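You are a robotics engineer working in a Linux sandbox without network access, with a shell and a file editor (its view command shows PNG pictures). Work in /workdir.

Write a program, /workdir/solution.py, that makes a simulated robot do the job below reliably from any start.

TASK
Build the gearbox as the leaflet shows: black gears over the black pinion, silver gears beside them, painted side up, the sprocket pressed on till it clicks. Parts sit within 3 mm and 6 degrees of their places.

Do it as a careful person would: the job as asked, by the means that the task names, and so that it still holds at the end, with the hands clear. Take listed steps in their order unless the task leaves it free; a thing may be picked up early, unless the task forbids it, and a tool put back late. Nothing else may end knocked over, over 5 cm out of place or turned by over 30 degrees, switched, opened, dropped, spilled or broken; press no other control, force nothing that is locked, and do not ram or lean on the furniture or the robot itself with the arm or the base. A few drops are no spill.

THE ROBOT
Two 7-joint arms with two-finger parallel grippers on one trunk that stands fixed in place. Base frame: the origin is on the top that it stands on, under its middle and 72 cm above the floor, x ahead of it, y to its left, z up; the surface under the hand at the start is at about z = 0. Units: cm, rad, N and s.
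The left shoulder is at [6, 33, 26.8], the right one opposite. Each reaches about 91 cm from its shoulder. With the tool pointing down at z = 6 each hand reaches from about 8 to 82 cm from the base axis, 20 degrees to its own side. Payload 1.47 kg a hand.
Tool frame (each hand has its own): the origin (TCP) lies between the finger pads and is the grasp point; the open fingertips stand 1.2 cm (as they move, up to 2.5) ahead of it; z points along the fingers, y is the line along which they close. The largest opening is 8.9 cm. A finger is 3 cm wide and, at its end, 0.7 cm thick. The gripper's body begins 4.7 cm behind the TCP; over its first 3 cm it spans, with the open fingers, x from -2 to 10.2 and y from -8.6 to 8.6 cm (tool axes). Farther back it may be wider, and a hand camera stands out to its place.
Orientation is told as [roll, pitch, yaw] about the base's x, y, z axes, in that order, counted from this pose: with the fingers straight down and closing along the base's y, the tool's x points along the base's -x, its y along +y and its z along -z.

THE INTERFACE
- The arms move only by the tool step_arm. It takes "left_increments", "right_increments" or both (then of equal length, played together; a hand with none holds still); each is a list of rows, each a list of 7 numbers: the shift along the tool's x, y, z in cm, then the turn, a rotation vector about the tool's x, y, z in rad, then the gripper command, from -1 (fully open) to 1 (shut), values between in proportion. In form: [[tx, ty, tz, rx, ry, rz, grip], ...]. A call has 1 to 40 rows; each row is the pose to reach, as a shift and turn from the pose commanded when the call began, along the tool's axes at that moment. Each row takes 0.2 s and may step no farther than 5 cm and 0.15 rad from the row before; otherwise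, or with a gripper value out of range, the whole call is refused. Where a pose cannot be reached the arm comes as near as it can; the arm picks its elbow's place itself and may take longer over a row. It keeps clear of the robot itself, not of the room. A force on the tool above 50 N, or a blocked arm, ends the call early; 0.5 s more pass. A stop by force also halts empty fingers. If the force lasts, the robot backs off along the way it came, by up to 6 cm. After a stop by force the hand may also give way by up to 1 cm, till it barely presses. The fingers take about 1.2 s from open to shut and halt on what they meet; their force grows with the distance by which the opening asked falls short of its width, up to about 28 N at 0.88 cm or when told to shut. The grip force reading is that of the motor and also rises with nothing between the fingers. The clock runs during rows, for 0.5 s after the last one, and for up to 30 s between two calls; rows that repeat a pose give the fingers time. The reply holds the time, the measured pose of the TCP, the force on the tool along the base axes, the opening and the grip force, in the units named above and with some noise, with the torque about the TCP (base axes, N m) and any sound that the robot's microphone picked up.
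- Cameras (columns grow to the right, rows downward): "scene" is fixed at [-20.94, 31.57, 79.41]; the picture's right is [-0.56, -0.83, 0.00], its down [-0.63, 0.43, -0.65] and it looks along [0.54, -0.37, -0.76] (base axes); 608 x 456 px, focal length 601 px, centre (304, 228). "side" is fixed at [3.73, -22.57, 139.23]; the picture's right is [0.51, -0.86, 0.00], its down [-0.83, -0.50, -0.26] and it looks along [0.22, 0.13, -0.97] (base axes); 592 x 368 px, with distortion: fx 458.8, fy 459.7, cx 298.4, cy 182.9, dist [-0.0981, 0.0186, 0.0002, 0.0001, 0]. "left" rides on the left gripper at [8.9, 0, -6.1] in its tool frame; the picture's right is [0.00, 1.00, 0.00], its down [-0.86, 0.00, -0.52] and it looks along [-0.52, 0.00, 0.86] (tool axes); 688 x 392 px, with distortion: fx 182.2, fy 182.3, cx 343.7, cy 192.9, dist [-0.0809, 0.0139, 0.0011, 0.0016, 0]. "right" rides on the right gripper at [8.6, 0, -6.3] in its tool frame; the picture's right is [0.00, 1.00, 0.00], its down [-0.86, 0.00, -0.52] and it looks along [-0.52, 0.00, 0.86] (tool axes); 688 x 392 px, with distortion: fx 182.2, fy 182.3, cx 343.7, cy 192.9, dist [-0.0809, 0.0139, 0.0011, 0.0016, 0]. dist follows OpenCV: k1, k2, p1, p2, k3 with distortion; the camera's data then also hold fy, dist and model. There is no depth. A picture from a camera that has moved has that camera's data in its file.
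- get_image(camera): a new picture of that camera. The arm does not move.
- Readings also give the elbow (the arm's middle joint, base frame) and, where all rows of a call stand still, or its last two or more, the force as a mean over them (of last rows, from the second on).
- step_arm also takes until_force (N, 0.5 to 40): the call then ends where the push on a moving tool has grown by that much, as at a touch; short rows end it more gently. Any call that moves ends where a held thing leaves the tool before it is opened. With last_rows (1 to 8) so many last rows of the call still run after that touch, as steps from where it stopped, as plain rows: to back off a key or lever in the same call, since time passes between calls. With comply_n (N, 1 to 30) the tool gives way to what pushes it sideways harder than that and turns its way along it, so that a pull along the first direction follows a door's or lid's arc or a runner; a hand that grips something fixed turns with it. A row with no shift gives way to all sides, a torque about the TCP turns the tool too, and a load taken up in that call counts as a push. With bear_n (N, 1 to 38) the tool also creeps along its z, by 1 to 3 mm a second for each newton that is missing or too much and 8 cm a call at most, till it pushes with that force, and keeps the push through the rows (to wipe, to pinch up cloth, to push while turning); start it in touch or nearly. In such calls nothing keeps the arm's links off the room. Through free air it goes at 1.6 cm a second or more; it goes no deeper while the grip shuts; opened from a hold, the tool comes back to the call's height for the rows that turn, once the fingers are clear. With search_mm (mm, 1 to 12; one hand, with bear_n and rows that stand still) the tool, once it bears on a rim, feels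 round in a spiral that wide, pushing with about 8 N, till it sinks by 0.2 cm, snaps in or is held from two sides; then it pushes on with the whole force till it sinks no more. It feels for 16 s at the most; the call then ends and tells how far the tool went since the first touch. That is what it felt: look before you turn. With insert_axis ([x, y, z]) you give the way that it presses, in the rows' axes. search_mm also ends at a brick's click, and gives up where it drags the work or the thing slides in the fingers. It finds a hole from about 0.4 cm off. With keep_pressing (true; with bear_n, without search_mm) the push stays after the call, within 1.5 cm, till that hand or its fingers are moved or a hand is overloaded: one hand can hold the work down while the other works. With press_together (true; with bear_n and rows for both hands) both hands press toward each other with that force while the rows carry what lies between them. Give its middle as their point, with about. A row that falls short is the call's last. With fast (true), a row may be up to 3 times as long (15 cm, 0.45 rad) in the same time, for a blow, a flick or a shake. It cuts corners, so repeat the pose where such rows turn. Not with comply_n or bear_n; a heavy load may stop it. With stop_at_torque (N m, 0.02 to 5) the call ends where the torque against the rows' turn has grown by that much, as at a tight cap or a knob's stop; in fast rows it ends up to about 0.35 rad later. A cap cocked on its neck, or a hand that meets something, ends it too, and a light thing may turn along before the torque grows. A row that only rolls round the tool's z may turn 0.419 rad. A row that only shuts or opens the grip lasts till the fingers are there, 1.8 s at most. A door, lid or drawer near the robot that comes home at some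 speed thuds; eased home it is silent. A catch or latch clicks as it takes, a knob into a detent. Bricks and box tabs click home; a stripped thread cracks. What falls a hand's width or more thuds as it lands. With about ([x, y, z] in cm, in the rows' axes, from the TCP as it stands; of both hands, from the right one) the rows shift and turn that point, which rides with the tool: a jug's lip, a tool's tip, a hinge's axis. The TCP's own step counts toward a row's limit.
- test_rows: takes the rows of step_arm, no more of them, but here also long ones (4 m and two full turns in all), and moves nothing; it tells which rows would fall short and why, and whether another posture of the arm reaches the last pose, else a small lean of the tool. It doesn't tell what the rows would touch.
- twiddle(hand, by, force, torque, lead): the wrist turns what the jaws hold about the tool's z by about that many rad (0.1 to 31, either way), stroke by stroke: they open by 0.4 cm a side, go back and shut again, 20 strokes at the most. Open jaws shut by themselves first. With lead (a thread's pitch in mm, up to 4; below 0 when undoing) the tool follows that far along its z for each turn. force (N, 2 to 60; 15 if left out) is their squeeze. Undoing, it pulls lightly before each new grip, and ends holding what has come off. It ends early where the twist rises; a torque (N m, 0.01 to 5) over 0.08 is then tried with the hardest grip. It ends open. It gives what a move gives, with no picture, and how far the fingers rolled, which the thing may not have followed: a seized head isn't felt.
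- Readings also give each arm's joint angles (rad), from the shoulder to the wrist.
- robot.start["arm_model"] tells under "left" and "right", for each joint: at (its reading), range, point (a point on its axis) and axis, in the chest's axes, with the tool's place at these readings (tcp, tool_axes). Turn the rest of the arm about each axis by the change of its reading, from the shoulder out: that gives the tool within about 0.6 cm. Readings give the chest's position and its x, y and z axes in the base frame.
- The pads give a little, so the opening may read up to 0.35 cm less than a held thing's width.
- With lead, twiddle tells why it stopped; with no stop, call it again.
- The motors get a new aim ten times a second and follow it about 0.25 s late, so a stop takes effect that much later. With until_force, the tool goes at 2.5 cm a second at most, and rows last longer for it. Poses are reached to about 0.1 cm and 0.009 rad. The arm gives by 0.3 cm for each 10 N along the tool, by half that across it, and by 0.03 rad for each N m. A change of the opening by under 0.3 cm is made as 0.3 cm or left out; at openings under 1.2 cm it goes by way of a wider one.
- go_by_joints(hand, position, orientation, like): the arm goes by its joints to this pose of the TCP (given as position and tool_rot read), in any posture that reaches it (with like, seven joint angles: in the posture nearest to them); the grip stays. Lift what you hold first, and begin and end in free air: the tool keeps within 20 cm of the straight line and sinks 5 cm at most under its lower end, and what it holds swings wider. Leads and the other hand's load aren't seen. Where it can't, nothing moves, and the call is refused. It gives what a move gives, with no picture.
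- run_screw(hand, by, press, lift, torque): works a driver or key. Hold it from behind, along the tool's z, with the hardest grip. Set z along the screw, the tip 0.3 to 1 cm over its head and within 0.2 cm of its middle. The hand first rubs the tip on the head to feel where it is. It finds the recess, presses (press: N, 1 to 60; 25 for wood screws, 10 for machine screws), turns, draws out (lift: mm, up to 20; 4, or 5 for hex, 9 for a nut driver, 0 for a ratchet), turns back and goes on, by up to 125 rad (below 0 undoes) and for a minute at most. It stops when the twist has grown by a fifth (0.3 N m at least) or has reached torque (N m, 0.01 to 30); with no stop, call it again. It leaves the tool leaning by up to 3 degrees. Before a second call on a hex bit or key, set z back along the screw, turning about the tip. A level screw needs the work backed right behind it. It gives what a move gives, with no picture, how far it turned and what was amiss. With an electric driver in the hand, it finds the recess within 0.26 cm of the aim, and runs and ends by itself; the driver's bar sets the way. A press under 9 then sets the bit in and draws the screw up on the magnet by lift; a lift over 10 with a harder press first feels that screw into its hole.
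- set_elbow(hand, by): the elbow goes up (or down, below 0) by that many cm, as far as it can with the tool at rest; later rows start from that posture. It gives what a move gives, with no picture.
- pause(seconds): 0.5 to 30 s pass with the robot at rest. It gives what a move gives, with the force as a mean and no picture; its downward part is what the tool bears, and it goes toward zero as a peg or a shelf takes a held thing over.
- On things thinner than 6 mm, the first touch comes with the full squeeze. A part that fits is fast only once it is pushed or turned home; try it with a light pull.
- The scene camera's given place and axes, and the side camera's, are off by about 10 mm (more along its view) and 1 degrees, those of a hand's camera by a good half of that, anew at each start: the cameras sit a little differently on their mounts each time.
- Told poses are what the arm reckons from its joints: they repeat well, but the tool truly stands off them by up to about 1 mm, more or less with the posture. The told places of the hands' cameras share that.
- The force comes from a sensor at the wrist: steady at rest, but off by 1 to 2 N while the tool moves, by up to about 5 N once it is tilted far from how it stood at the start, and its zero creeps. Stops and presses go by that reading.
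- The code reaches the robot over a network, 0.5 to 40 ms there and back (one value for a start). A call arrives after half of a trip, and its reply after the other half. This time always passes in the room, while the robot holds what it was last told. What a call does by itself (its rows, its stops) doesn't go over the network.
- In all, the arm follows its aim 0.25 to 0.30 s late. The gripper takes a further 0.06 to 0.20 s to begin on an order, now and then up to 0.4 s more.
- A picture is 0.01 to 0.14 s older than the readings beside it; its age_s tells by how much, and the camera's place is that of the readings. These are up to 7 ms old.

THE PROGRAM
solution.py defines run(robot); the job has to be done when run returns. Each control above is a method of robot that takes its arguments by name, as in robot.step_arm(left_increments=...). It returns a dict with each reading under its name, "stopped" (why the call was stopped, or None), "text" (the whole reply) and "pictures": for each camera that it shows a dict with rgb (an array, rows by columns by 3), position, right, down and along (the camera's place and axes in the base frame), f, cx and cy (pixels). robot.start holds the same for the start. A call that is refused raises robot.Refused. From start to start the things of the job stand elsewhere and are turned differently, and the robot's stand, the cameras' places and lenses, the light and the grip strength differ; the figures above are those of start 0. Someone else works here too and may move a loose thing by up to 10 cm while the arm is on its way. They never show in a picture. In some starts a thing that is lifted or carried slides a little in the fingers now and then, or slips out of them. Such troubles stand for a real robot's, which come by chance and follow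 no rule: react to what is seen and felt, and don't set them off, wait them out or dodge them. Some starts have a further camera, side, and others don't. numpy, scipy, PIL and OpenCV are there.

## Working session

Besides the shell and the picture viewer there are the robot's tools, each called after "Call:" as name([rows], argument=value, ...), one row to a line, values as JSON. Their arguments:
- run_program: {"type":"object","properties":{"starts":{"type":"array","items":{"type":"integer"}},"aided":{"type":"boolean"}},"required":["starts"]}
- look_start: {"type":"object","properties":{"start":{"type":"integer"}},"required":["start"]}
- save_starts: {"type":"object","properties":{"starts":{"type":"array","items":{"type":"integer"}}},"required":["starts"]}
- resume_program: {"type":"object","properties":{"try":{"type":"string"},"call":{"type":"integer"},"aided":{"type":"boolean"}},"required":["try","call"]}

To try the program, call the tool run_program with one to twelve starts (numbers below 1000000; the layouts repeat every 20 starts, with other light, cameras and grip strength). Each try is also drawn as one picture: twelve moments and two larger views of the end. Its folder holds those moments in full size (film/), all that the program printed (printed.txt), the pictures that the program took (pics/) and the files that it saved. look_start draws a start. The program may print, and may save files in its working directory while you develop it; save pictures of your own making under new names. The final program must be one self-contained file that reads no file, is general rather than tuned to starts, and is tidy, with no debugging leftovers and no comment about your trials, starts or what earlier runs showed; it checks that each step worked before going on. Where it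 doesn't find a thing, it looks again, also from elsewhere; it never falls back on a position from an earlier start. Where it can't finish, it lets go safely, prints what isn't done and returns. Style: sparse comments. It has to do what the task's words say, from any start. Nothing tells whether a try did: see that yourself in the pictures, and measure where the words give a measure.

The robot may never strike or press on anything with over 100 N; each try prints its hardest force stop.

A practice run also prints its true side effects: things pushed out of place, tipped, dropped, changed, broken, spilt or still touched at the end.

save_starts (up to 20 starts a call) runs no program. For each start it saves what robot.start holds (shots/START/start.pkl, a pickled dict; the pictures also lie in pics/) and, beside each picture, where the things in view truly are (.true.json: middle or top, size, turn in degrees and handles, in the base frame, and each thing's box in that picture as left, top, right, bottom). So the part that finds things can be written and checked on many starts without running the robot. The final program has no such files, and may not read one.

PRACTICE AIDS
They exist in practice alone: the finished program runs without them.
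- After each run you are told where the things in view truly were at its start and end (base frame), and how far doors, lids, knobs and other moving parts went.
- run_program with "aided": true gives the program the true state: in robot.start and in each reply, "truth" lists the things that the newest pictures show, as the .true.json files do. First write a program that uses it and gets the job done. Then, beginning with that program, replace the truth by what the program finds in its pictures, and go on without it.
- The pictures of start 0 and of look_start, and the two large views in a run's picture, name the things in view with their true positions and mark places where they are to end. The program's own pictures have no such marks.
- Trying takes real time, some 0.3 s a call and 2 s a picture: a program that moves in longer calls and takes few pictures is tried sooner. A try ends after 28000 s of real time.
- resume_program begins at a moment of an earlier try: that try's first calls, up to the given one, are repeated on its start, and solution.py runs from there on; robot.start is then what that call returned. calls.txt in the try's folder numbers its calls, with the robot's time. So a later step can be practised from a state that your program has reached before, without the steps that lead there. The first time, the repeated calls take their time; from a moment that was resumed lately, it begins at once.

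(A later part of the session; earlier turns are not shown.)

```bash
cd /workdir && cat src/e_*.py
```

```text
# ---------------------------------------------------------------- finding things

BOARD_TOP, RACK_FLOOR, CASE_FLOOR, CASE_RIM = 1.5, 1.9, 2.3, 4.1
# The slender parts, with the heights at which they show best from above.
RACKED = {"pinion shaft": (3.3, 9.4), "plain shaft": (2.0, 10.8), "shift drum": (7.8,), "dowel": (2.2,)}
TWO_SIDED = ("spacer", "bearing", "dowel")


class Thing:
    def __init__(self, name, pose, score=0.0):
        self.name, self.shape, self.pose, self.score = name, SHAPES[name], pose, score

    @property
    def middle(self):
        return self.pose[0] + self.pose[1][:, 2] * self.shape.height / 2

    @property
    def points(self):
        return self.pose[0] + self.shape.points @ self.pose[1].T

    @property
    def tilt(self):
        return np.arccos(np.clip(self.pose[1][2, 2], -1, 1))


class Plan:
    """The views laid onto a level plane and blended, the steepest counting most."""
    PER_CM = 5

    def __init__(self, views, low, high, z):
        self.grid = plan_grid(low, high, self.PER_CM, z)
        self.origin = np.array([0, 0, 1e4])
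        total, weight = np.zeros(self.grid.shape, np.float32), np.zeros(self.grid.shape[:2], np.float32)
        for view in views:
            first = np.maximum(np.int32((view.origin[:2] - low - 24) * self.PER_CM), 0)
            last = np.maximum(np.int32((view.origin[:2] - low + 24) * self.PER_CM), 0)
            window = np.s_[first[0]:last[0], first[1]:last[1]]
            if self.grid[window].size:
                colours, seen = view.sample(view.rgb, self.grid[window])
                share = seen * np.maximum(-unit(self.grid[window] - view.origin)[..., 2] - 0.55, 0) ** 4
                total[window] += colours * view.gain * share[..., None]
                weight[window] += share
        self.seen = np.float32(weight > 1e-4)
        self.taken = np.zeros_like(weight)
        self.colours = total / (weight[..., None] + 1e-9)
        self.picture = detail(self.colours @ TONES, self.seen, 1.2 * self.PER_CM) * self.seen[..., None]

    def project(self, points):
        return points[:, 1::-1] * self.PER_CM

    def likeness(self, shape, axes):
        """How alike the plan is to the shape from above, with the shape's middle at each cell."""
        foot = -axes[:, 2] * shape.height / 2
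        half = int((abs(foot + shape.points @ axes.T)[:, :2].max() + 1.5) * self.PER_CM)
        labels = np.zeros((4 * (2 * half + 1),) * 2, np.uint8)
        for polygon, label in shape.outlines(self, (foot, axes)):
            cv2.fillConvexPoly(labels, np.int32(((polygon + half + 0.5) * 4 - 0.5).round()), label)
        drawing = cv2.resize(PALETTE[labels] @ TONES, None, fx=0.25, fy=0.25, interpolation=cv2.INTER_AREA)
        weights = np.float32(ndimage.binary_dilation(labels[2::4, 2::4], iterations=3))
        drawing = detail(cv2.GaussianBlur(drawing, (0, 0), 0.8), np.ones_like(weights), 1.2 * self.PER_CM)
        alike = likeness(cv2.copyMakeBorder(self.picture, *[half] * 4, cv2.BORDER_CONSTANT), drawing, weights)
        return alike - self.taken

    def peaks(self, values, count):
        """Places (x, y) of the highest peaks, and their values."""
        rows, columns = np.nonzero(values == ndimage.maximum_filter(values, 2 * self.PER_CM + 1))
        best = np.argsort(-values[rows, columns])[:count]
        return list(zip(self.grid[rows[best], columns[best], :2], values[rows[best], columns[best]]))

    def take(self, thing):
        if thing.name not in ("case", "bridge"):
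            self.taken[np.linalg.norm(self.grid[..., :2] - thing.middle[:2], axis=2) < thing.shape.radius] = 1


class Board:
    """The wooden board that the work stands on."""

    def __init__(self, plan):
        green, blue = plan.colours[..., 1], plan.colours[..., 2]
        wood = ndimage.binary_opening((green - blue > 0.175 * green) & (green > 70), iterations=3)
        regions, _ = ndimage.label(wood)
        region = ndimage.binary_fill_holes(regions == np.bincount(regions[wood]).argmax())
        core = cv2.morphologyEx(np.uint8(region), cv2.MORPH_OPEN, np.ones((31, 31)))
        middle, size, angle = cv2.minAreaRect(np.float32(plan.grid[core > 0][:, :2]))
        self.middle, self.half, self.axes = np.r_[middle, 0], np.array(size) / 2 + 0.1, turn(np.radians(angle) * UP)

    def outside(self, points):
        """How far points lie beyond the board's edge (below 0 on it)."""
        return (abs((points - self.middle) @ self.axes)[..., :2] - self.half).max(-1)

    def ground(self, points):
        return np.where(self.outside(points) < -0.35, BOARD_TOP, 0.0)


def tipped(tilt, bearing):
    return turn(tilt * heading(bearing + np.pi / 2))


def verify(name, views, pose, reach=0.6, rise=0.0, anywhere=False):
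    """The best match of a shape near a pose."""
    thing = Thing(name, pose)
    shifts = lattice(span(reach, 0.15), span(reach, 0.15), span(rise, 0.3))
    scores = scan(thing.shape, views if anywhere else best_views(views, thing.shape, pose, 4), pose, shifts)
    return Thing(name, (pose[0] + shifts[scores.argmax()], pose[1]), scores.max())


def polish(thing, views):
    """Fits a pose closely; a part that stands nearly level is taken to stand level on what is under it."""
    views, sideways = best_views(views, thing.shape, thing.pose, 5), np.eye(3)[:2]
    name, shape, (place, axes) = thing.name, thing.shape, thing.pose
    if name in ("case", "bridge"):
        pose = refine(SHAPES["lugs"] if name == "case" else shape, views, thing.pose, np.eye(3), [UP])[0]
        return verify(name, views, pose, 0.0)
    if name in RACKED and thing.tilt < 0.01:
        return verify(name, views, refine(shape, views, thing.pose, sideways)[0], 0.0)
    for _ in range(2):
        place, axes = refine(shape, views, (place, axes), np.eye(3), np.linalg.svd(axes[None, :, 2])[2][1:])[0]
    if name in TWO_SIDED and axes[2, 2] < 0:
        place, axes = place + axes[:, 2] * shape.height, axes * [1, -1, -1]
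    thing = verify(name, views, (place, axes), 0.0)
    if name in RACKED:
        # An edge or a handle looks like a lying shaft, but does so all along its length.
        if scan(shape, views, thing.pose, np.outer([-1.6, 1.6], axes[:, 2])).max() > thing.score - 0.11:
            thing.score = min(thing.score, 0.3)
        return thing
    level = min((0.0, BOARD_TOP, CASE_FLOOR), key=lambda z: abs(z + shape.height / 2 - thing.middle[2]))
    if min(thing.tilt, np.pi - thing.tilt) < 0.2 and abs(level + shape.height / 2 - thing.middle[2]) < 0.25:
        axes = tipped(np.pi * (thing.tilt > 1), 0.0)
        place = np.r_[thing.middle[:2], level + shape.height / 2] - axes[:, 2] * shape.height / 2
        return verify(name, views, refine(shape, views, (place, axes), sideways)[0], 0.0)
    return thing


def sure_score(name):
    return 0.68 if name.endswith("gear") or name in ("bearing", "dowel") else 0.55 if name == "spacer" else 0.45


def distinct(sightings):
    """The sightings, the best first, without those that repeat a better one."""
    kept = []
    for thing in sorted(sightings, key=lambda thing: -thing.score):
        if not any(thing.name == other.name and np.linalg.norm(thing.middle - other.middle) < 0.5
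                   and thing.pose[1][:, 2] @ other.pose[1][:, 2] > 0.98 for other in kept):
            kept.append(thing)
    return kept


class Finder:
    """Looks for parts within a rectangle of the table."""

    def __init__(self, views, low, high, room=None, known=(), racks=()):
        self.views, self.low, self.high = views, np.array(low), np.array(high)
        self.plans, self.room, self.known, self.racks, self.hints = {}, room, list(known), racks, []
        self.board = room.board if room else Board(self.plan(BOARD_TOP))
        self.levels = (0.0, BOARD_TOP) + ((2.4, 3.7) if room else ())

    def plan(self, z):
        z = round(z * 2) / 2
        if z not in self.plans:
            self.plans[z] = Plan(self.views, self.low, self.high, z)
        for thing in self.known:
            self.plans[z].take(thing)
        return self.plans[z]

    def oblong(self, name, foot):
        """Sightings of the case or the bridge, level at any turn."""
        shape, found = SHAPES[name], []
        plan = self.plan(foot + shape.height - 0.1)
        for angle in np.radians(np.arange(0, 360, 10)):
            found += [(value, place, angle) for place, value in plan.peaks(plan.likeness(shape, turn(angle * UP)), 1)]
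        found.sort(key=lambda entry: -entry[0])
        return [verify(name, self.views, (np.r_[place, foot], turn((angle + more) * UP)))
                for _, place, angle in found[:3] for more in span(0.08, 0.04)]

    def upright(self, name):
        """Sightings of a part that stands on the table, on the board or in a rack."""
        if name in ("case", "bridge"):
            return self.oblong(name, BOARD_TOP + (0.8 if name == "bridge" else 0))
        shape, feet = SHAPES[name], []
        if name in RACKED:
            for plan in (self.plan(RACK_FLOOR + height) for height in RACKED[name]):
                for place, _ in plan.peaks(plan.likeness(shape, np.eye(3)), 30):
                    racked = not self.room or any(np.linalg.norm(place - rack) < 1.2 for rack in self.racks)
                    feet.append(np.r_[place, RACK_FLOOR if racked else BOARD_TOP])
        else:
            for level in self.levels:
                plan = self.plan(level + min(shape.height, 1.05))
                feet += [np.r_[place, level] for place, _ in plan.peaks(plan.likeness(shape, np.eye(3)), 4)]
        return [verify(name, self.views, (foot, np.eye(3))) for foot in feet]

    def askew(self, name):
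        """Sightings of a part that leans, lies, stands on its rim or is upside down."""
        if name in ("case", "bridge"):
            return []
        shape, found = SHAPES[name], []
        tilts = [(68, 24), (90, 24), (112, 24)] if name in RACKED else [(25, 6), (50, 10), (80, 12)]
        if name not in RACKED and name not in TWO_SIDED:
            tilts += [(130, 8), (180, 1)]
        for tilt, count in tilts:
            for bearing in np.arange(count) * 2 * np.pi / count:
                axes = tipped(np.radians(tilt), bearing)
                foot = -(shape.points @ axes[2]).min()
                for level in self.levels:
                    plan = self.plan(level + foot + axes[2, 2] * shape.height / 2 + 0.3)
                    found += [Thing(name, (np.r_[place - axes[:2, 2] * shape.height / 2, level + foot], axes), value)
                              for place, value in plan.peaks(plan.likeness(shape, axes), 5)]
        found = distinct(thing for thing in found if self.apart(thing) and self.rests(thing, 0.9))
        return [verify(name, self.views, thing.pose, 0.9, 0.3) for thing in found[:60]]

    def rests(self, thing, slack):
        """Whether a thing lies on something, and neither floats nor sinks into the table or the board."""
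        points = thing.points
        if thing.name in ("case", "bridge") or thing.name in RACKED and thing.tilt < 0.01:
            return self.board.outside(thing.middle) < 0
        if (points[:, 2] - self.board.ground(points)).min() < -slack:
            return False
        if self.room:
            return self.room.gaps(points[None], (1,))[0][0] < slack
        return (points[:, 2] - BOARD_TOP * (self.board.outside(points) < 0.2)).min() < slack

    def apart(self, thing):
        small = [other for other in self.known if not {other.name, thing.name} & {"case", "bridge"}]
        return all(np.linalg.norm(thing.middle - other.middle) > 0.7 * (thing.shape.radius + other.shape.radius)
                   for other in small)

    def find(self, names):
        """As many of the named things as can be found, the clearest sightings first; doubtful ones become hints."""
        wanted, found, sightings = list(names), [], []
        for search, leniency in ((self.upright, 0.0), (self.askew, 0.1)):
            for name in sorted(set(wanted)):
                fresh = distinct(thing for thing in search(name) if thing.score > 0.25 and self.apart(thing))
                count = wanted.count(name) * (6 if leniency else 1) + ("gear" in name)
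                sightings += [polish(thing, self.views) for thing in fresh[:count]]
            sightings = distinct(thing for thing in sightings if self.rests(thing, 0.35))
            for thing in sightings:
                # Out of its rack, a slender part may as well be lying.
                early = not leniency and thing.name in RACKED and thing.pose[0][2] < RACK_FLOOR - 0.1
                if (thing.name in wanted and thing.score > sure_score(thing.name) - leniency and not early
                        and self.apart(thing)):
                    wanted.remove(thing.name)
                    found.append(thing)
                    self.known.append(thing)
        self.hints = [thing for thing in sightings if thing.name in wanted and self.apart(thing)]
        return found
```

```bash
cd /workdir && cat src/f_*.py src/g_*.py
```

```text
# ---------------------------------------------------------------- the arms

TRAVEL_Z = 18.0


class Stuck(Trouble):
    """The arm does not get where it is to go."""


def tool_axes(yaw, lean=(0.0, 0.0, 0.0)):
    return turn(yaw * UP) @ TOOL_DOWN @ turn(lean)


def yaw_and_lean(axes):
    pivot = np.cross(-UP, axes[:, 2])
    level = turn(-unit(pivot) * np.arctan2(np.linalg.norm(pivot), -axes[2, 2])) @ axes
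    return np.arctan2(-level[1, 0], -level[0, 0]), turn_vector(level.T @ axes)


class Arm:
    """One arm with its gripper and camera."""

    def __init__(self, robot, hand):
        self.robot, self.hand = robot, hand
        self.side = 1 if hand == "left" else -1
        self.base = np.array([6.0, 33.0 * self.side, 0.0])
        self.read(robot.start)
        self.resync()
        self.mount = Mount(robot.start["pictures"][hand], self.place, self.axes, self.base)
        self.gain, self.grip, self.least_opening = None, -1.0, None

    def read(self, reply):
        self.place = np.array(reply[f"{self.hand}_position"], float)
        self.axes = Rotation.from_euler("xyz", reply[f"{self.hand}_tool_rot"]).as_matrix() @ TOOL_DOWN
        self.force = np.array(reply[f"{self.hand}_contact_force"], float)
        self.opening = reply[f"{self.hand}_opening"]
        self.joints = reply[f"{self.hand}_joint angles"]
        self.elbow_height = reply[f"{self.hand}_elbow"][2]
        self.text = reply["text"]

    def resync(self):
        self.aim, self.doubt = (self.place, self.axes), 1.0

    def look(self):
        view = View(self.robot.get_image(camera=self.hand)["pictures"][self.hand], self.mount, self.opening)
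        view.gain = self.gain
        return view

    def polar(self, place, axes):
        """Distance and bearing from the arm's base, height, twist of the wrist (0 to 2 pi) and lean."""
        x, y, z = place - self.base
        yaw, lean = yaw_and_lean(axes)
        bearing = np.arctan2(y, x)
        return np.r_[np.hypot(x, y), bearing, z, self.side * (yaw - bearing) % (2 * np.pi), lean]

    def route(self, place, axes, step):
        """Poses from the aim to a goal, round the arm's base and by the way that the wrist can turn."""
        start, goal = self.polar(*self.aim), self.polar(place, axes)
        start[3] = np.pi + self.joints[6] + wrap(start[3] - np.pi - self.joints[6])
        change = goal - start
        length = np.linalg.norm(change[:3] * [1, max(start[0], goal[0]), 1])
        angle = abs(change[1] + self.side * change[3]) + np.linalg.norm(change[4:])
        count = int(max(length / step, angle / 0.14)) + 1
        return [(self.base + q[0] * heading(q[1]) + q[2] * UP, tool_axes(q[1] + self.side * q[3], q[4:]))
                for q in start + change * np.arange(1, count + 1)[:, None] / count]

    def rows(self, poses):
        origin, frame = self.aim
        return {f"{self.hand}_increments": [[*map(float, (place - origin) @ frame),
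                                             *map(float, turn_vector(frame.T @ axes)), self.grip]
                                            for place, axes in poses]}

    def go(self, place, axes=None, step=4.0, hold=1, touch=None, loaded=False):
        """Moves the tool; with touch (N), tells whether a touch ended the move."""
        place, axes = np.array(place, float), self.aim[1] if axes is None else axes
        poses = self.route(place, axes, step)
        while poses:
            part, poses = poses[:34], poses[34:]
            try:
                reply = self.robot.step_arm(**self.rows(part + part[-1:] * (0 if poses else hold)),
                                            **({"until_force": touch} if touch else {}))
            except self.robot.Refused as refusal:
                raise Stuck(f"a move was refused: {refusal}") from refusal
            self.read(reply)
            distance, self.aim = np.linalg.norm(part[-1][0] - self.aim[0]), part[-1]
            stopped, short = reply["stopped"] or "", "out of reach" in self.text
            if stopped or short:
                self.resync()
            elif not (poses or loaded or touch):
                self.blend(distance)
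            if self.least_opening and (self.opening < self.least_opening or "left the tool" in stopped):
                self.least_opening = None
                raise Trouble("it slipped out of the fingers")
            if "left the tool" in stopped:
                poses = self.route(place, axes, step)
            elif short or stopped and not touch:
                raise Stuck(f"the {self.hand} arm was stopped: {stopped or 'out of reach'}")
            elif stopped:
                return True
        return False

    def blend(self, distance):
        """Draws the reckoned aim toward the measured pose, the more the farther the tool went."""
        self.doubt += 0.3 + (distance / 10) ** 2
        share = self.doubt / (self.doubt + 1)
        self.doubt *= 1 - share
        place, axes = self.aim
        self.aim = place + share * (self.place - place), turn(share * turn_vector(self.axes @ axes.T)) @ axes

    def to_height(self, z, **options):
        return self.go(np.r_[self.aim[0][:2], z], **options)

    def travel(self, place, axes, height=TRAVEL_Z):
        """Rises clear of the work and moves to above a place, keeping the elbow up."""
        if self.aim[0][2] < height - 0.3:
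            self.to_height(height)
        self.go(np.r_[place[:2], height], axes)
        if abs(np.sin(self.joints[2])) > 0.6 or self.elbow_height < 38:
            with suppress(self.robot.Refused):
                self.read(self.robot.set_elbow(hand=self.hand, by=30))
        if self.elbow_height < 32:
            raise Stuck(f"the {self.hand} elbow hangs too low")

    def can_reach(self, place, axes):
        """Asks the robot whether it can travel to above a pose and go down to it."""
        heights = np.linspace(TRAVEL_Z, place[2], 7)[1:]
        poses = self.route(np.r_[place[:2], TRAVEL_Z], axes, 4.0)[::-2][::-1]
        poses += [(np.r_[place[:2], z], axes) for z in heights]
        try:
            return "every row is in reach" in self.robot.test_rows(**self.rows(poses))["text"]
        except self.robot.Refused:
            return False

    def wrist(self, places, axes):
        """For poses (n x 3, n x 3 x 3): the rear end of the hand and the joint beside it."""
        along = axes[:, :, 2]
        rear = places - 24.7 * along
        out = unit((rear - self.base) * [1, 1, 0])
        return rear, rear - 7.6 * unit(out - along * (out * along).sum(1, keepdims=True))

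    def strain(self, places, axes):
        """For poses: little where the arm is at ease, more near its limits, infinite beyond."""
        rear, joint = self.wrist(places, axes)
        reach = np.linalg.norm(joint - self.base - 26.8 * UP, axis=1)
        yaw, ends = np.arctan2(-axes[:, 1, 0], -axes[:, 0, 0]), (rear - self.base, places - self.base)
        twists = [self.side * (yaw - np.arctan2(v[:, 1], v[:, 0])) % (2 * np.pi) for v in ends]
        nearest = 18.5, 9.5 + 6.5 * np.minimum(abs(twists[1] - np.pi), 0.7)
        room = np.min([(reach - 14.8) / 4, (63.0 - reach) / 4] + [(2.7 - abs(t - np.pi)) / 0.5 for t in twists]
                      + [(np.hypot(v[:, 0], v[:, 1]) - least) / 4 for v, least in zip(ends, nearest)], 0)
        crowding = np.maximum(21 - np.linalg.norm((places + self.base * [-1, 1, 0])[:, :2], axis=1), 0)
        cost = 2 * np.maximum(1 - room, 0) + 0.02 * reach + 0.3 * abs(twists[0] - 2.4) + 0.4 * crowding ** 2
        return np.where(room > 0, cost, np.inf)

    def set_opening(self, opening):
        """Takes effect with the next move."""
        self.grip, self.least_opening = float(np.clip(1 - opening / 4.44, -1, 1)), None

    def work_fingers(self, opening):
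        self.set_opening(opening)
        self.go(self.aim[0], hold=4, loaded=True)

    def rise_to(self, place, axes):
        self.to_height(max(28.0, self.aim[0][2]))
        self.go(place, axes)

    def park(self):
        pose = np.array([33.0, 55.0 * self.side, 35.0]), tool_axes(self.side * 2.6)
        if np.linalg.norm(self.place - pose[0]) > 2:
            try:
                self.rise_to(*pose)
            except Stuck:
                self.reset()
                self.rise_to(*pose)

    def reset(self):
        """Brings the arm back to a plain posture, at a reach where its upper arm stands upright and hardly swings."""
        bearing = -self.side * np.clip(-self.side * self.polar(*self.aim)[1], 0.2, 0.7)
        place, yaw = self.base + 48 * heading(bearing) + 32 * UP, float(wrap(bearing + 2.4 * self.side))
        with suppress(Trouble):
            self.rise_to(place, tool_axes(yaw))
        with suppress(self.robot.Refused):
            self.read(self.robot.go_by_joints(hand=self.hand, position=place.tolist(), orientation=[0.0, 0.0, yaw],
                                              like=[float(-self.side * bearing), 0, 0, 1.7, 0, 1.4, 2.4 - np.pi]))
            self.resync()

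    def press(self, forces, done=lambda: False):
        """Pushes straight down in steps of force, steering against the arm's give so that the work does not slide.

        Returns the height that the tool got down to.
        """
        spot, aim = self.place[:2], self.aim[0].copy()
        out, zero = unit(spot - self.base[:2]), self.force.copy()
        for wanted in forces:
            felt = self.force - zero
            aim[:2] += 0.4 * (spot - self.place[:2]) + 0.02 * felt[:2] - 0.016 * out * (wanted - felt[2])
            aim[2] -= (wanted - felt[2]) / 21
            self.go(aim, step=0.15, hold=2, loaded=True)
            if done():
                break
        depth = self.place[2]
        self.go(np.r_[spot, depth], step=0.4, loaded=True)
        return depth


# ---------------------------------------------------------------- room for the hand

# Width across the grip, the stretch of the part's axis that has this width, and where the fingertips belong.
GRIPS = {f"{paint} {body} gear": (width, 0.0, 1.05, 0.17) for (paint, body), width in GEAR_WIDTHS.items()}
GRIPS.update({"spacer": (2.2, 0.0, 0.7, 0.14), "bearing": (3.2, 0.0, 0.9, 0.35), "sprocket": (2.6, 0.63, 1.1, 0.76),
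              "dowel": (0.8, 0.0, 2.2, 1.3), "pinion shaft": (1.4, 3.3, 9.4, 7.1), "plain shaft": (1.4, 2.0, 9.4, 7.4),
              "shift drum": (3.2, 1.7, 7.8, 5.8), "bridge": (4.3, 0.0, 0.9, -0.3)})
SPROCKET_TEETH = (5.5, 0.1, 0.6, 0.3)
SPARE = 1.2
FINGER_HALF = 1.5
# Leans of the tool about its closing line; above 0 the camera goes up.
PICK_LEANS = np.radians([-40, -32, -26, -23, -18, -10, 0, 10, 18, 26, 35, 45, 52, 58])
LEAST_LEAN, MOST_LEAN = np.radians([-46, 58])


def box(middle, axes, half, top):
    corners = lattice([-half[0], half[0]], [-half[1], half[1]], [0]) @ axes.T + middle
    return np.c_[corners[:, :2], np.full(4, top)]


def fixtures(things):
    """The rack, the dowel block and the sticks, placed by what they hold."""
    blocks, case = [], next(thing for thing in things if thing.name == "case")
    for names, half, top in ((("pinion shaft", "plain shaft", "shift drum"), 2.3, 3.5), (("dowel",), 1.6, 2.7)):
        held = [box(t.pose[0], case.pose[1], (half, half), top) for t in things if t.name in names and t.tilt < 0.1]
        if held:
            blocks.append(np.concatenate(held))
    for place, axes in (thing.pose for thing in things if thing.name == "bridge"):
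        blocks += [box(place + along * axes[:, 0], axes, (0.6, 3.0), place[2]) for along in (5.4, -5.7)]
    return blocks


def blocks_of(thing):
    place, axes = thing.pose
    solids = [np.r_[low, high] for low, high, _, _ in thing.shape.solids]
    if thing.name == "case":
        lugs = sorted(LUGS, key=lambda lug: np.arctan2(lug[1], lug[0]))
        corners = [ring(0.4, 2.6, 0.945 * x, 0.905 * y) for x, y in lugs]
        solids = solids[2:] + [np.r_[corners[i - 1], corner] for i, corner in enumerate(corners)]
        solids += [np.concatenate(corners) * [1, 1, 0] + 0.8 * UP] + [ring(1.0, 9.4, along) for along in POSTS_AT]
        solids += [box(np.array([along, 0, 0]), np.eye(3), (0.5, 2.8), 5.5) for along in POSTS_AT]
    return [place + points @ axes.T for points in solids]


def hand_points(opening):
    """Points on the underside of the hand, in the tool's axes: (fingertips, the rest)."""
    reach, half = finger_reach(opening), opening / 2
    tips = [(x, side * (half + y), reach - back) for side in (-1, 1) for x in span(FINGER_HALF, 0.5)
            for y, back in ((0, 0), (0.35, 0), (0.7, 0), (1.1, 1.2))]
    rest = [(x * width, side * (half + y), z) for side in (-1, 1) for x in span(1, 0.5) for width, y, z in (
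        (1.5, 1.6, reach - 2.2), (1.8, 2.1, reach - 3.2), (1.9, 2.7, reach - 4.2), (2.0, 3.5, -3.2), (2.0, 4.2, -4.7))]
    body = [lattice(span(2, 1), span(5, 1), [-4.7]), lattice(np.arange(3.2, 10.3), span(3, 1), [-4.7]),
            lattice(span(2.8, 1.4), span(5.2, 1.3), [-7.7]), lattice([-6.8, -5.4, -4], span(1.5, 1.5), [-10.5, -15]),
            *(ring(5.2, z)[::2] for z in (-11, -16, -20))]
    return np.array(tips), np.concatenate([np.array(rest)] + body)


class Room:
    """The heights of what stands on the table, grown sideways by a few margins."""
    LOW, SIZE, PER_CM = np.array([-15.0, -80.0]), (480, 800), 5
    MARGINS = (0.0, 0.4, 0.8, 1.6, 3.0)

    def __init__(self, board, blocks):
        self.board = board
        bases = [ring(radius, top, 6, y) for y in (-33, 33) for radius, top in ((6.5, 2.5), (5.2, 30))]
        blocks = blocks + bases + [box(board.middle, board.axes, board.half, BOARD_TOP)]
        heights = np.zeros(self.SIZE, np.float32)
        for points in sorted(blocks, key=lambda block: block[:, 2].max()):
            corners = np.int32(((points[:, :2] - self.LOW)[:, ::-1] * self.PER_CM * 16).round())
            cv2.fillConvexPoly(heights, cv2.convexHull(corners), float(points[:, 2].max()), cv2.LINE_8, 4)
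        sizes = (2 * round(margin * self.PER_CM) + 1 for margin in self.MARGINS)
        self.heights = [cv2.dilate(heights, cv2.getStructuringElement(cv2.MORPH_ELLIPSE, (n, n))) for n in sizes]

    def gaps(self, points, margins=(0,)):
        """For each margin, the least height of the points (n x m x 3) over what lies under them."""
        cells = np.clip(np.int32(((points[..., :2] - self.LOW) * self.PER_CM).round()), 0, np.array(self.SIZE) - 1)
        return [(points[..., 2] - self.heights[i][cells[..., 0], cells[..., 1]]).min(1) for i in margins]

    def venture(self, points):
        """The cost of reaching past the board's sides and far edge, where things stand that are not mapped."""
        beyond = self.board.outside(points) - 0.3 * points[..., 2]
        beyond = np.where(points[..., 0] > self.board.middle[0] - 8, beyond, 0).max(1).clip(0)
        return 1.5 * beyond + np.maximum(beyond - 4, 0) ** 2

    def fit_hand(self, places, axes, width):
        """Lifts poses till the fingertips clear what is under them; returns them and how tight the room is."""
        def carried(points):
            return places[:, None] + np.einsum("nij,mj->nmi", axes, points)

        tips, rest = (np.concatenate(pair) for pair in zip(hand_points(width + SPARE), hand_points(width)))
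        places = places + np.maximum(0.1 - self.gaps(carried(tips))[0], 0)[:, None] * UP
        tips, rest = carried(tips), carried(rest)
        tight = [gap < -0.05 for gap in self.gaps(tips, (1, 2, 3))]
        close = [gap < 0.4 for gap in self.gaps(rest, (1, 2, 3, 4))]
        cost = np.dot([2.0, 1.0, 0.3], tight) + np.dot([4.0, 2.0, 0.7], close[1:])
        cost += self.venture(np.concatenate([tips, rest], 1))
        return places, np.where(close[0], np.inf, cost)

    def strain(self, arm, places, axes):
        """The arm's strain in these poses; infinite where its wrist would come down on something."""
        bowl = np.r_[ring(2, -6)[::7], ring(5, -4)[::2]]
        points = np.concatenate([middle[:, None] + bowl for middle in arm.wrist(places, axes)], 1)
        return np.where(self.gaps(points, (4,))[0] > 1, arm.strain(places, axes) + self.venture(points), np.inf)

    def free_spots(self, count):
        """Places on the board that are far from everything else."""
        grid = plan_grid(self.LOW, self.LOW + (np.array(self.SIZE) - 0.5) / self.PER_CM, self.PER_CM, BOARD_TOP)
        low, tall = (ndimage.distance_transform_edt(free) / self.PER_CM for free in (
            abs(self.heights[0] - BOARD_TOP) < 0.1, self.heights[0] < 6))
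        merit = (np.minimum(low, 7) + 0.1 * np.minimum(tall, 14))[::10, ::10].ravel()
        best = np.argsort(-merit)[:count]
        return grid[::10, ::10].reshape(-1, 3)[best], merit[best]


class Grasp:
    """A way to take a part; a square one lets it go straight to its seat."""

    def __init__(self, arm, place, axes, grip, square, cost):
        self.arm, self.place, self.axes, self.grip, self.square, self.cost = arm, place, axes, grip, square, cost

    def resembles(self, other):
        return (self.arm is other.arm and np.linalg.norm(self.place - other.place) < 2
                and np.allclose(self.axes, other.axes, atol=0.05))


def yaws_for(thing):
    """The tool's yaws at which the fingers close across the part."""
    if thing.name == "bridge":
        across = thing.pose[1][:, 0]
    elif abs(np.sin(thing.tilt)) > 0.1:
        across = thing.pose[1][:, 2]
    else:
        return np.arange(24) * np.pi / 12
    return np.arctan2(across[1], across[0]) + np.array([0, np.pi])


def settling(name, rise, drop):
    """The cost of letting a part go from this height, with its axis rising this steeply (1 when upright)."""
    tilt = np.arccos(np.clip(abs(rise) if name in TWO_SIDED else rise, -1, 1))
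    if name in RACKED:
        toppling = np.maximum(tilt - (0.2 if name == "dowel" else 0.02), 0)
        return np.minimum(15 * tilt + 200 * toppling, 16 + 10 * abs(tilt - np.pi / 2)) + 15 * drop
    # A disc falls flat, stays on its rim, or falls on its face.
    return 8 * tilt + 10 * (tilt > 1.05) + 20 * (tilt > 1.68) + 6 * drop


def laying_cost(thing, places, axes, width):
    """For each way to hold a part, how well it can then be laid down upright on a bare board."""
    leans = np.linspace(LEAST_LEAN, MOST_LEAN, 53)
    ups = np.stack([np.sin(leans), 0 * leans, -np.cos(leans)])
    part = (np.einsum("nij,nmi->nmj", axes, thing.points[::3] - places[:, None]) @ ups).min(1)
    tips, rest = ((points @ ups).min(0) for points in hand_points(width))
    drop = np.maximum(part - np.minimum(tips - 0.1, rest - 0.5), 0)
    return (settling(thing.name, (thing.pose[1][:, 2] @ axes) @ ups, drop) + 3 * abs(leans)).min(1)


def plan_grasps(thing, room, arms, square):
    """The ways to take a part, either squarely or only so as to lay it down better."""
    if square and thing.tilt > 0.06:
        return []
    grip = SPROCKET_TEETH if thing.name == "sprocket" and not square else GRIPS[thing.name]
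    (width, low, high, tips), foot, axis = grip, thing.pose[0], thing.pose[1][:, 2]
    options = lattice(yaws_for(thing), [0] if square else PICK_LEANS, span(1.5, 0.25))
    _, lean, offset = options.T
    axes = np.array([tool_axes(yaw, (0, tilt, 0)) for yaw, tilt, _ in options])
    centre = foot + (tips + 0.3 if thing.name in RACKED else (low + high) / 2) * axis
    anchor = foot + tips * axis if square else centre + 0.7 * axes[:, :, 2]
    wanted = anchor + offset[:, None] * axes[:, :, 0] - finger_reach(width) * axes[:, :, 2]
    places, cost = room.fit_hand(wanted, axes, width)
    stretch = np.einsum("nij,nmi->nmj", axes, foot + np.linspace(low, high, 31)[:, None] * axis - places[:, None])
    bite = np.minimum(FINGER_HALF - abs(stretch[..., 0]), finger_reach(width) - stretch[..., 2]).max(1)
    cost += 5 * abs(lean) + 25 * np.maximum(0.5 - bite, 0) + 2 * np.maximum(0.8 - bite, 0)
    cost += 4 * abs(offset) if square else 12 + abs(offset) + laying_cost(thing, places, axes, width)
    cost[bite < (0.3 if square else 0.1)] = np.inf
    return [Grasp(arm, places[i], axes[i], grip, square, total) for arm in arms
            for i, total in enumerate(cost + room.strain(arm, places, axes)) if total < 75]
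```

```bash
cd /workdir && cat src/h_*.py
```

```text
# ---------------------------------------------------------------- the job

# In the leaflet's order: the part, its place along the case's axis, and the height of its foot in the case.
STEPS = [("pinion shaft", PINION_AT, 1.0), ("plain shaft", 0.0, 1.0), ("red silver gear", 0.0, 3.0),
         *[(f"{paint} {body} gear", along, foot) for paint, foot in (("yellow", 4.4), ("blue", 5.8), ("green", 7.2))
           for body, along in (("black", PINION_AT), ("silver", 0.0))],
         ("spacer", PINION_AT, 8.6), ("spacer", 0.0, 8.6), *[("dowel", along, 8.4) for along in POSTS_AT],
         ("shift drum", DRUM_AT, 1.0), ("bridge", 0.0, 9.4), ("bearing", PINION_AT, 9.7), ("bearing", 0.0, 9.7),
         ("sprocket", 0.0, 10.6)]
SHAFTS = ("pinion shaft", "plain shaft", "shift drum")
# Where the right hand looks from (x, y, yaw in degrees); the left hand mirrors it.
SURVEY = [(25, -18, 0), (23, -43, -90), (42, -40, -90), (30, -28, -90), (42, -16, -90), (26, -4, -90), (40, 8, -90),
          (44, -4, -180), (22, -12, -180), (44, -28, -180), (31, -44, -180)]
TABLE = ((8.0, -58.0), (60.0, 58.0))
PRESS = [8, 16, 24, 30, 35, 39, 41]
PROBES = [np.zeros(3)] + [radius * heading(angle) for radius, count in ((0.14, 6), (0.28, 10))
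                          for angle in np.arange(count) * 2 * np.pi / count]


class Absent(Trouble):
    """A part is not in its seat."""


class Job:
    def __init__(self, robot):
        self.arms = [Arm(robot, hand) for hand in HANDS]
        self.arm = self.held = self.bias = self.case = self.board = None
        self.loose, self.built, self.fixtures, self.racks, self.hints = [], [], [], [], []
        self.last_seen, self.clicked, self.setbacks = {}, False, 0

    def use(self, arm):
        for other in self.arms:
            if other is not arm:
                other.park()
        if abs(arm.joints[0]) > 2.2 or abs(arm.joints[2]) > 2.1:
            arm.reset()
        self.arm = arm

    # ------------------------------------------------------------ looking

    def sweep(self, arm, shift=0.0):
        self.use(arm)
        arm.set_opening(8.8)
        views = []
        for x, y, yaw in SURVEY:
            arm.travel(np.array([x + shift, -arm.side * (y + shift)]), tool_axes(-arm.side * np.radians(yaw)))
            views.append(arm.look())
        return views

    def survey(self):
        """Calibrates both cameras and finds the board and all that is on and round it."""
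        views = []
        for arm in self.arms:
            own = self.sweep(arm)
            calibrate(arm.mount, own)
            arm.gain = wood_gain(own)
            for view in own:
                view.gain = arm.gain
            views += own
        finder = Finder(views, *TABLE)
        things = finder.find(["case"] + [name for name, _, _ in STEPS])
        if not any(thing.name == "case" for thing in things):
            raise Trouble("the case is not found")
        self.board, self.hints, self.fixtures = finder.board, finder.hints, fixtures(things)
        self.case = next(thing for thing in things if thing.name == "case")
        self.loose = [thing for thing in things if thing is not self.case]
        self.racks = [thing.pose[0][:2] for thing in things if thing.name in RACKED]

    def seated(self, name, along, foot):
        place, axes = self.case.pose
        return Thing(name, (place + axes @ [along, 0, foot], axes))

    def known(self):
        return [self.case] + self.loose + [self.seated(*step) for step in self.built]

    def missing(self, name):
        return sum(thing.name == name for thing in self.known()) < sum(step[0] == name for step in STEPS)

    def room(self, without=None):
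        return Room(self.board, self.fixtures + [b for t in self.known() if t is not without for b in blocks_of(t)])

    def stands(self, arm, spot):
        """Poses from which an arm sees a spot, in the order of its wrist's twist."""
        axes = np.array([tool_axes(yaw) for yaw in np.arange(12) * np.pi / 6])
        places = np.r_[spot[:2], TRAVEL_Z] - 3 * axes[:, :, 0]
        places[:, 0] = np.clip(places[:, 0], 18, self.board.middle[0] + 13 - 6 * np.maximum(axes[:, 0, 0], 0))
        out = (places - arm.base) * [1, 1, 0]
        places += unit(out) * np.maximum(23 - np.linalg.norm(out, axis=1, keepdims=True), 0)
        poses = [pose for pose, strain in zip(zip(places, axes), arm.strain(places, axes)) if strain < 3]
        return sorted(poses, key=lambda pose: arm.polar(*pose)[3])

    def look_round(self, spot):
        """Pictures of a spot from three sides."""
        arm = max(self.arms, key=lambda arm: len(self.stands(arm, spot)) + 1.5 * (arm is self.arm))
        self.use(arm)
        arm.set_opening(8.8)
        poses, views = self.stands(arm, spot)[::-1 if arm.joints[6] > 0 else 1], []
        for choice in np.array_split(np.arange(len(poses)), 3):
            pose = next((poses[i] for i in np.roll(choice, -(len(choice) // 2)) if arm.can_reach(*poses[i])), None)
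            if pose:
                arm.travel(*pose)
                views.append(arm.look())
        return views

    def search_near(self, name, spot):
        views = self.look_round(spot)
        finder = Finder(views, spot[:2] - 16, spot[:2] + 16, self.room(), self.known(), self.racks)
        found = finder.find([name])
        self.loose += found
        return bool(found)

    def search_hints(self, name):
        return any(self.search_near(name, hint.middle) for hint in [h for h in self.hints if h.name == name][:2])

    def search(self, name):
        """Looks for a part round where it was last, then all over the table."""
        if self.setbacks % 4 < 3:
            if self.search_near(name, self.last_seen[name]) if name in self.last_seen else self.search_hints(name):
                return
        views = [view for arm in self.arms for view in self.sweep(arm, np.random.uniform(-2, 2))]
        self.loose = []
        finder = Finder(views, *TABLE, self.room(), self.known(), self.racks)
        self.loose, self.hints = finder.find([step[0] for step in STEPS[len(self.built):]]), finder.hints
        if self.missing(name) and not self.search_hints(name):
            raise Trouble("it is not found")

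    def locate_case(self, view):
        """Measures the case anew; returns how far it has moved."""
        shape, (place, axes) = SHAPES["lugs"], self.case.pose
        lugs = verify("lugs", [view], self.case.pose, 0.6, anywhere=True)
        if lugs.score < 0.35:
            plan = Plan([view], place[:2] - 24, place[:2] + 24, CASE_RIM)
            sightings = [verify("lugs", [view], (np.r_[spot, place[2]], turned), 0.6, anywhere=True)
                         for turned in (turn(angle * UP) @ axes for angle in span(0.6, 0.04))
                         for spot, _ in plan.peaks(plan.likeness(shape, turned), 2)]
            lugs = max(sightings + [lugs], key=lambda thing: thing.score)
        pose, explained = refine(shape, [view], lugs.pose, np.eye(3), [UP])
        note("case", pose[0], turn_vector(pose[1])[2] - np.pi / 2, lugs.score, explained)
        if explained < 0.3:
            raise Trouble("the case is not found again")
        self.case.pose = pose
        return np.linalg.norm(pose[0] - place) + 8 * np.linalg.norm(pose[1][:, 0] - axes[:, 0])

    # ------------------------------------------------------------ handling

    def choose(self, name):
        """The part of this name that is easiest to take, and how."""
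        things = [thing for thing in self.loose if thing.name == name]
        options = [(grasp.cost + 0.6 * (grasp.arm is not self.arm) + np.random.uniform(0, self.setbacks), thing, grasp)
                   for thing in things for square in (True, False)
                   for grasp in plan_grasps(thing, self.room(thing), self.arms, square)
                   if name != "bridge" or self.can_turn_bridge(thing, grasp)]
        refused = []
        for cost, thing, grasp in sorted(options, key=lambda option: option[0]):
            if len(refused) < 30 and not any(map(grasp.resembles, refused)):
                self.use(grasp.arm)
                if grasp.arm.can_reach(grasp.place, grasp.axes):
                    note("grasp", name, thing.middle, np.degrees(thing.tilt), grasp.arm.hand, cost, grasp.place,
                         grasp.arm.polar(grasp.place, grasp.axes), grasp.square)
                    return thing, grasp
                refused.append(grasp)
        self.forget(things[0])
        raise Stuck("no way to take it is found")

    def can_turn_bridge(self, bridge, grasp):
        place, axes = self.case.pose
        return grasp.arm.strain(place[None] + 14 * UP, (axes @ bridge.pose[1].T @ grasp.axes)[None])[0] < np.inf

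    def forget(self, thing):
        self.loose.remove(thing)
        self.last_seen[thing.name] = thing.middle

    def last_look(self, thing):
        """The part's pose as the hand over it sees it."""
        view = self.arm.look()
        if clarity(view, thing.shape, thing.pose) < 0.25:
            return thing.pose
        seen = verify(thing.name, [view], thing.pose, 0.9)
        oblong = thing.name == "bridge" or thing.name in SHAFTS and thing.tilt > 1
        pose, explained = refine(thing.shape, [view], seen.pose, np.eye(3)[:2], [UP] if oblong else [])
        note("last look", pose[0] - thing.pose[0], seen.score, explained)
        if seen.score < 0.25:
            raise Trouble("it is no longer where it was")
        return pose

    def pick(self, thing, grasp):
        arm, (width, _, _, tips) = grasp.arm, grasp.grip
        self.forget(thing)
        arm.set_opening(width + SPARE)
        arm.travel(grasp.place, grasp.axes)
        above = max(2.0, thing.points[:, 2].max() + 3.6 - grasp.place[2])
        if arm.to_height(grasp.place[2] + above, step=2.0, touch=10):
            raise Trouble("the hand met something on its way down")
        arm.blend(10)
        pose = self.last_look(thing)
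        change = pose[1] @ thing.pose[1].T
        place = pose[0] + change @ (grasp.place - thing.pose[0])
        arm.go(place + above * UP, change @ grasp.axes)
        if arm.go(place, step=0.4, touch=5):
            if arm.place[2] > place[2] + 0.35:
                raise Trouble("the fingers met something beside it")
            arm.to_height(arm.place[2] + 0.12)
        arm.work_fingers(0.0)
        note("grip", arm.opening, arm.force, arm.place - place)
        if not -0.35 - 0.12 * width * (not grasp.square) < arm.opening - width < 0.3:
            raise Trouble("the fingers did not close on it as they should")
        arm.least_opening = arm.opening - 0.35
        foot, frame = (pose[0] - arm.place) @ arm.axes, arm.axes.T @ pose[1]
        gripped = (foot + tips * frame[:, 2]) * [1, 0, 1]
        if thing.name != "bridge":
            frame = turn(np.cross(frame[:, 2], unit(frame[:, 2] * [1, 0, 1]))) @ frame
        self.held = Thing(thing.name, (gripped - tips * frame[:, 2], frame))
        self.bias = self.held_shift(arm.look())
        arm.to_height(arm.aim[0][2] + 2.4, step=0.6, loaded=True)

    def carried(self, place, axes):
        """The held part, were the tool at this pose."""
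        return Thing(self.held.name, (place + axes @ self.held.pose[0], axes @ self.held.pose[1]))

    def carrying_height(self, axes):
        return max(TRAVEL_Z, 15.0 - self.carried(np.zeros(3), axes).points[:, 2].min())

    def release(self, spare=SPARE):
        arm = self.arm
        self.last_seen[self.held.name] = self.carried(arm.place, arm.axes).middle
        self.held = None
        arm.work_fingers(arm.opening + spare)
        arm.to_height(arm.aim[0][2] + 2.0, step=0.7, loaded=True)

    def set_down(self):
        """Lays the held part on a free spot of the board, as nearly upright as the room allows."""
        arm, room, axis = self.arm, self.room(), self.held.pose[1][:, 2]
        spots, merit = room.free_spots(30)
        leans = wrap(np.arctan2(axis[0], -axis[2]) + np.arange(48) * np.pi / 24)
        options = lattice(range(len(spots)), np.arange(8) * np.pi / 4, np.unique(leans.clip(LEAST_LEAN, MOST_LEAN)))
        which = np.int32(options[:, 0])
        axes = np.array([tool_axes(yaw, (0, lean, 0)) for _, yaw, lean in options])
        points = np.einsum("nij,mj->nmi", axes, self.held.points[::3])
        wanted = spots[which] - np.c_[points.mean(1)[:, :2], points[..., 2].min(1)]
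        places, cost = room.fit_hand(wanted, axes, arm.opening)
        cost += (room.strain(arm, places, axes) + settling(self.held.name, (axes @ axis)[:, 2], (places - wanted)[:, 2])
                 + 20 * (room.gaps(places[:, None] + points, (1,))[0] < -0.1) - 2 * merit[which]
                 + 3 * abs(options[:, 2]) + 0.03 * np.linalg.norm(places - arm.place, axis=1))
        arm.to_height(max(self.carrying_height(arm.axes), arm.aim[0][2]))
        best = next((i for i in np.argsort(cost)[:30] if cost[i] < np.inf and arm.can_reach(places[i], axes[i])), None)
        if best is None:
            raise Stuck("no place to lay it down is found")
        note("set down", places[best], np.degrees(options[best, 1:]), "tilt",
             np.degrees(np.arccos(np.clip((axes[best] @ axis)[2], -1, 1))), "drop", (places - wanted)[best, 2], cost[best])
        arm.travel(places[best], axes[best], max(self.carrying_height(axes[best]), arm.aim[0][2]))
        if not arm.to_height(places[best, 2] + 2.0, step=2.0, touch=6):
            arm.to_height(places[best, 2] - 0.8, step=0.2, touch=3)
        self.release()

    def held_shift(self, view, slides=(0.0,)):
        """How far the held part seems to sit from where it is thought to be, along the tool's axes."""
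        thing, axes = self.carried(view.tcp, view.tool_axes), view.tool_axes
        fits = [refine(thing.shape, [view], (thing.pose[0] + slide * axes[:, 2], thing.pose[1]), axes.T[1:])
                for slide in slides]
        pose, explained = max(fits, key=lambda fit: fit[1] + 0.15 * (fit is fits[0]))
        note("held", self.held.pose[0], "fit", (pose[0] - thing.pose[0]) @ axes, explained)
        return (pose[0] - thing.pose[0]) @ axes

    def measure_held(self, view):
        """Corrects the held part's place by a picture: between the fingers, and downward where it has slid."""
        shift = self.held_shift(view, np.arange(0, 3.3 if self.held.name in SHAFTS else 0.1, 0.4))
        slide = shift[2] - self.bias[2]
        self.held.pose = self.held.pose[0] + [0, shift[1], slide * (slide > 0.18)], self.held.pose[1]

    def working_axes(self):
        """The tool's axes over the case: fingers down, closing across the row of shafts."""
        place, frame = self.case.pose
        return min((frame @ tool_axes(yaw) for yaw in (0, np.pi)),
                   key=lambda axes: abs(self.arm.polar(place, axes)[3] - 2.4))

    def tool_for(self, along, foot):
        """The tool's pose that holds the part upright with its foot at a place in the case."""
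        place, frame = self.case.pose
        if self.held.name == "bridge":
            axes = frame @ self.held.pose[1].T
        else:
            axes = self.working_axes()
            axes = turn(np.cross(axes @ self.held.pose[1][:, 2], UP)) @ axes
        return place + frame @ [along, 0, foot] - axes @ self.held.pose[0], axes

    def foot_height(self):
        return self.carried(self.arm.place, self.arm.axes).pose[0][2] - self.case.pose[0][2]

    def bring(self, along, mouth):
        """Carries the part to just over its seat, measuring the case and the part on the way."""
        arm = self.arm
        for _ in range(3):
            place, axes = self.tool_for(along, mouth + 1.2)
            height = max(self.carrying_height(axes), place[2])
            arm.travel(place, axes, height)
            view = arm.look()
            if self.locate_case(view) < 1.0:
                break
        self.measure_held(view)
        if height > place[2] + 3:
            place, axes = self.tool_for(along, mouth + 1.2)
            arm.go(np.r_[place[:2], height], axes)
            if arm.go(place, step=2.0, touch=8):
                raise Trouble("it met something over its seat")
            arm.blend(10)
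            view = arm.look()
            self.locate_case(view)
            self.measure_held(view)
        arm.go(*self.tool_for(along, mouth + 0.5), step=1.0)

    def thread(self, along, goal, enough, force):
        """Lowers the part toward the goal till it is below enough; where it is stopped, tries round about.

        Returns whether it touched.
        """
        arm = self.arm
        for probe in PROBES:
            place, axes = self.tool_for(along, goal)
            arm.go(np.r_[(place + probe)[:2], arm.aim[0][2]], axes, step=0.5)
            before = arm.place - place
            touched = arm.go(place + probe, step=0.2, touch=force)
            note("thread", probe[:2], before[:2], (arm.place - place)[:2], self.foot_height(), touched, arm.force)
            if not touched or self.foot_height() < enough:
                return touched
            arm.to_height(arm.place[2] + 0.35, step=0.5)
        raise Trouble("it does not go into its seat")

    def insert(self, name, along, home):
        """Puts the held part into its seat, as far as it goes while held."""
        arm, shaft_top = self.arm, 10.4 if along else 11.8
        self.bring(along, 2.7 if name in SHAFTS else 9.4 if name == "dowel" else 11.8 if name == "bridge" else shaft_top)
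        if name in SHAFTS:
            self.thread(along, home - 0.3, home + 0.9, 7)
        elif name == "dowel":
            if not self.thread(along, 8.6, 9.35, 2):
                raise Trouble("its tight hole is not felt")
            arm.press([4, 7, 8])
        elif name == "bearing":
            self.thread(along, home + 0.1, 10.3 if along else 10.8, 4)
        elif name == "sprocket":
            self.thread(along, home, 11.2, 3)
            arm.press(PRESS, self.hear_click)
            note("sprocket", self.foot_height(), self.clicked)
        else:
            palm_clear = 12.3 - 4.7 - self.held.pose[0][2]
            self.thread(along, max(home - 0.2, palm_clear), max(home + 0.5, 9.6), 7)
        self.release()

    def hear_click(self):
        self.clicked |= any(line.startswith("heard") and ("snap" in line or "click" in line)
                            for line in self.arm.text.splitlines())
        return self.clicked

    def push_home(self, name, along, home, forces):
        """Presses on a part's top with the fingertips; returns how far it still stands above its place."""
        arm, spread = self.arm, 0.0 if name == "dowel" else 1.7 if name in ("spacer", "sprocket") else 2.0
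        top = self.seated(name, along, home).pose[0] + (SHAPES[name].height + finger_reach(spread)) * UP
        axes = self.working_axes()
        if np.linalg.norm(arm.aim[0][:2] - top[:2]) > 2:
            arm.travel(top, axes)
        arm.go(np.r_[top[:2], max(arm.aim[0][2], top[2] + 2.2)], axes, step=1.0)
        arm.work_fingers(spread)
        if not arm.go(top - 0.35 * UP, step=0.15, touch=2):
            raise Absent("the fingertips do not feel it in its seat")
        first = arm.place[2] - top[2]
        rise = arm.press(forces, lambda: name == "sprocket" and self.hear_click()) - top[2]
        note("pressed", first, rise, arm.place - top)
        arm.to_height(top[2] + 2.5, step=1.0, loaded=True)
        return rise

    def inspect(self, name, along, home):
        """Looks at a seat from the side; returns how far the part stands above its place, or None if it is missing."""
        arm, rises = self.arm, np.arange(-0.3, 1.0 if name in RACKED else 12.0 - home, 0.05)
        for aside in (6, -5):
            across = self.case.pose[1][:, 1] * np.sign(self.case.pose[1][0, 1])
            arm.travel(self.seated(name, along, home).pose[0] + aside * across, self.working_axes(), TRAVEL_Z + 1)
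            view = arm.look()
            self.locate_case(view)
            thing = self.seated(name, along, home)
            scores = scan(thing.shape, [view], thing.pose, rises[:, None] * UP)
            note("inspect", name, rises[scores.argmax()], scores.max())
            if scores.max() > (0.16 if name in SHAFTS else 0.28):
                return rises[scores.argmax()]
        return None

    def finish(self, name, along, home):
        """Presses a part home where it needs that, and makes sure that it is there."""
        if name == "dowel":
            if all(self.push_home(name, along, home, PRESS) > 0.15 for _ in range(2)):
                raise Trouble("it does not go home")
            return
        if name == "bearing" or name == "sprocket" and not self.clicked:
            self.push_home(name, along, home, PRESS)
        for _ in range(3):
            rise = self.inspect(name, along, home)
            if name == "sprocket" and self.clicked:
                return
            if rise is None:
                raise Absent("it is not seen in its seat")
            if rise < 0.25 or name in SHAFTS:
                return
            self.push_home(name, along, home, PRESS if name in ("bearing", "sprocket") else [5, 10, 15])
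        raise Trouble("it does not go home")

    def let_go(self, stuck):
        """Ends a failed attempt with an empty hand, clear of the work."""
        arm = self.arm
        for _ in range(3):
            try:
                if self.held and not arm.least_opening:
                    self.last_seen[self.held.name], self.held = self.carried(arm.place, arm.axes).middle, None
                if not self.held and arm.grip > 0.99 and arm.opening > 0.3:
                    arm.work_fingers(arm.opening + SPARE)
                if stuck:
                    arm.reset()
                if self.held:
                    self.set_down()
                if arm.aim[0][2] < TRAVEL_Z:
                    arm.to_height(TRAVEL_Z, step=2.0)
                return
            except Trouble as trouble:
                print(f"While letting go: {trouble}")
                stuck = isinstance(trouble, Stuck)
        if self.held:
            arm.to_height(2.0, step=0.4, touch=3)
            self.release()

    def lost_at_seat(self, name, along, home):
        """Whether the part left the hand right over its seat."""
        seat = self.seated(name, along, home).pose[0]
        return name in self.last_seen and np.linalg.norm((self.last_seen[name] - seat)[:2]) < 1.0

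    def install(self, name, along, home):
        self.last_seen.pop(name, None)
        at_seat = False
        for self.setbacks in range(10):
            try:
                if not at_seat:
                    self.fetch(name)
                    self.insert(name, along, home)
                self.finish(name, along, home)
                self.built.append((name, along, home))
                return
            except Trouble as trouble:
                print(f"{name}: {trouble}")
                self.let_go(isinstance(trouble, Stuck))
                at_seat = self.lost_at_seat(name, along, home) and not isinstance(trouble, Absent)
        raise Trouble(f"the {name} could not be fitted")

    def fetch(self, name):
        """Takes a part squarely, after laying it down anew where it cannot be taken so."""
        for _ in range(5):
            if self.missing(name):
                self.search(name)
            thing, grasp = self.choose(name)
            self.pick(thing, grasp)
            if grasp.square:
                return
            self.set_down()
        raise Trouble("it does not come to lie level")


def run(robot):
    job = Job(robot)
    try:
        job.survey()
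        for step in STEPS:
            job.install(*step)
    except Trouble as trouble:
        print(f"Stopped: {trouble}. Not done:", ", ".join(step[0] for step in STEPS[len(job.built):]))
    for arm in job.arms:
        with suppress(Trouble):
            arm.park()
```

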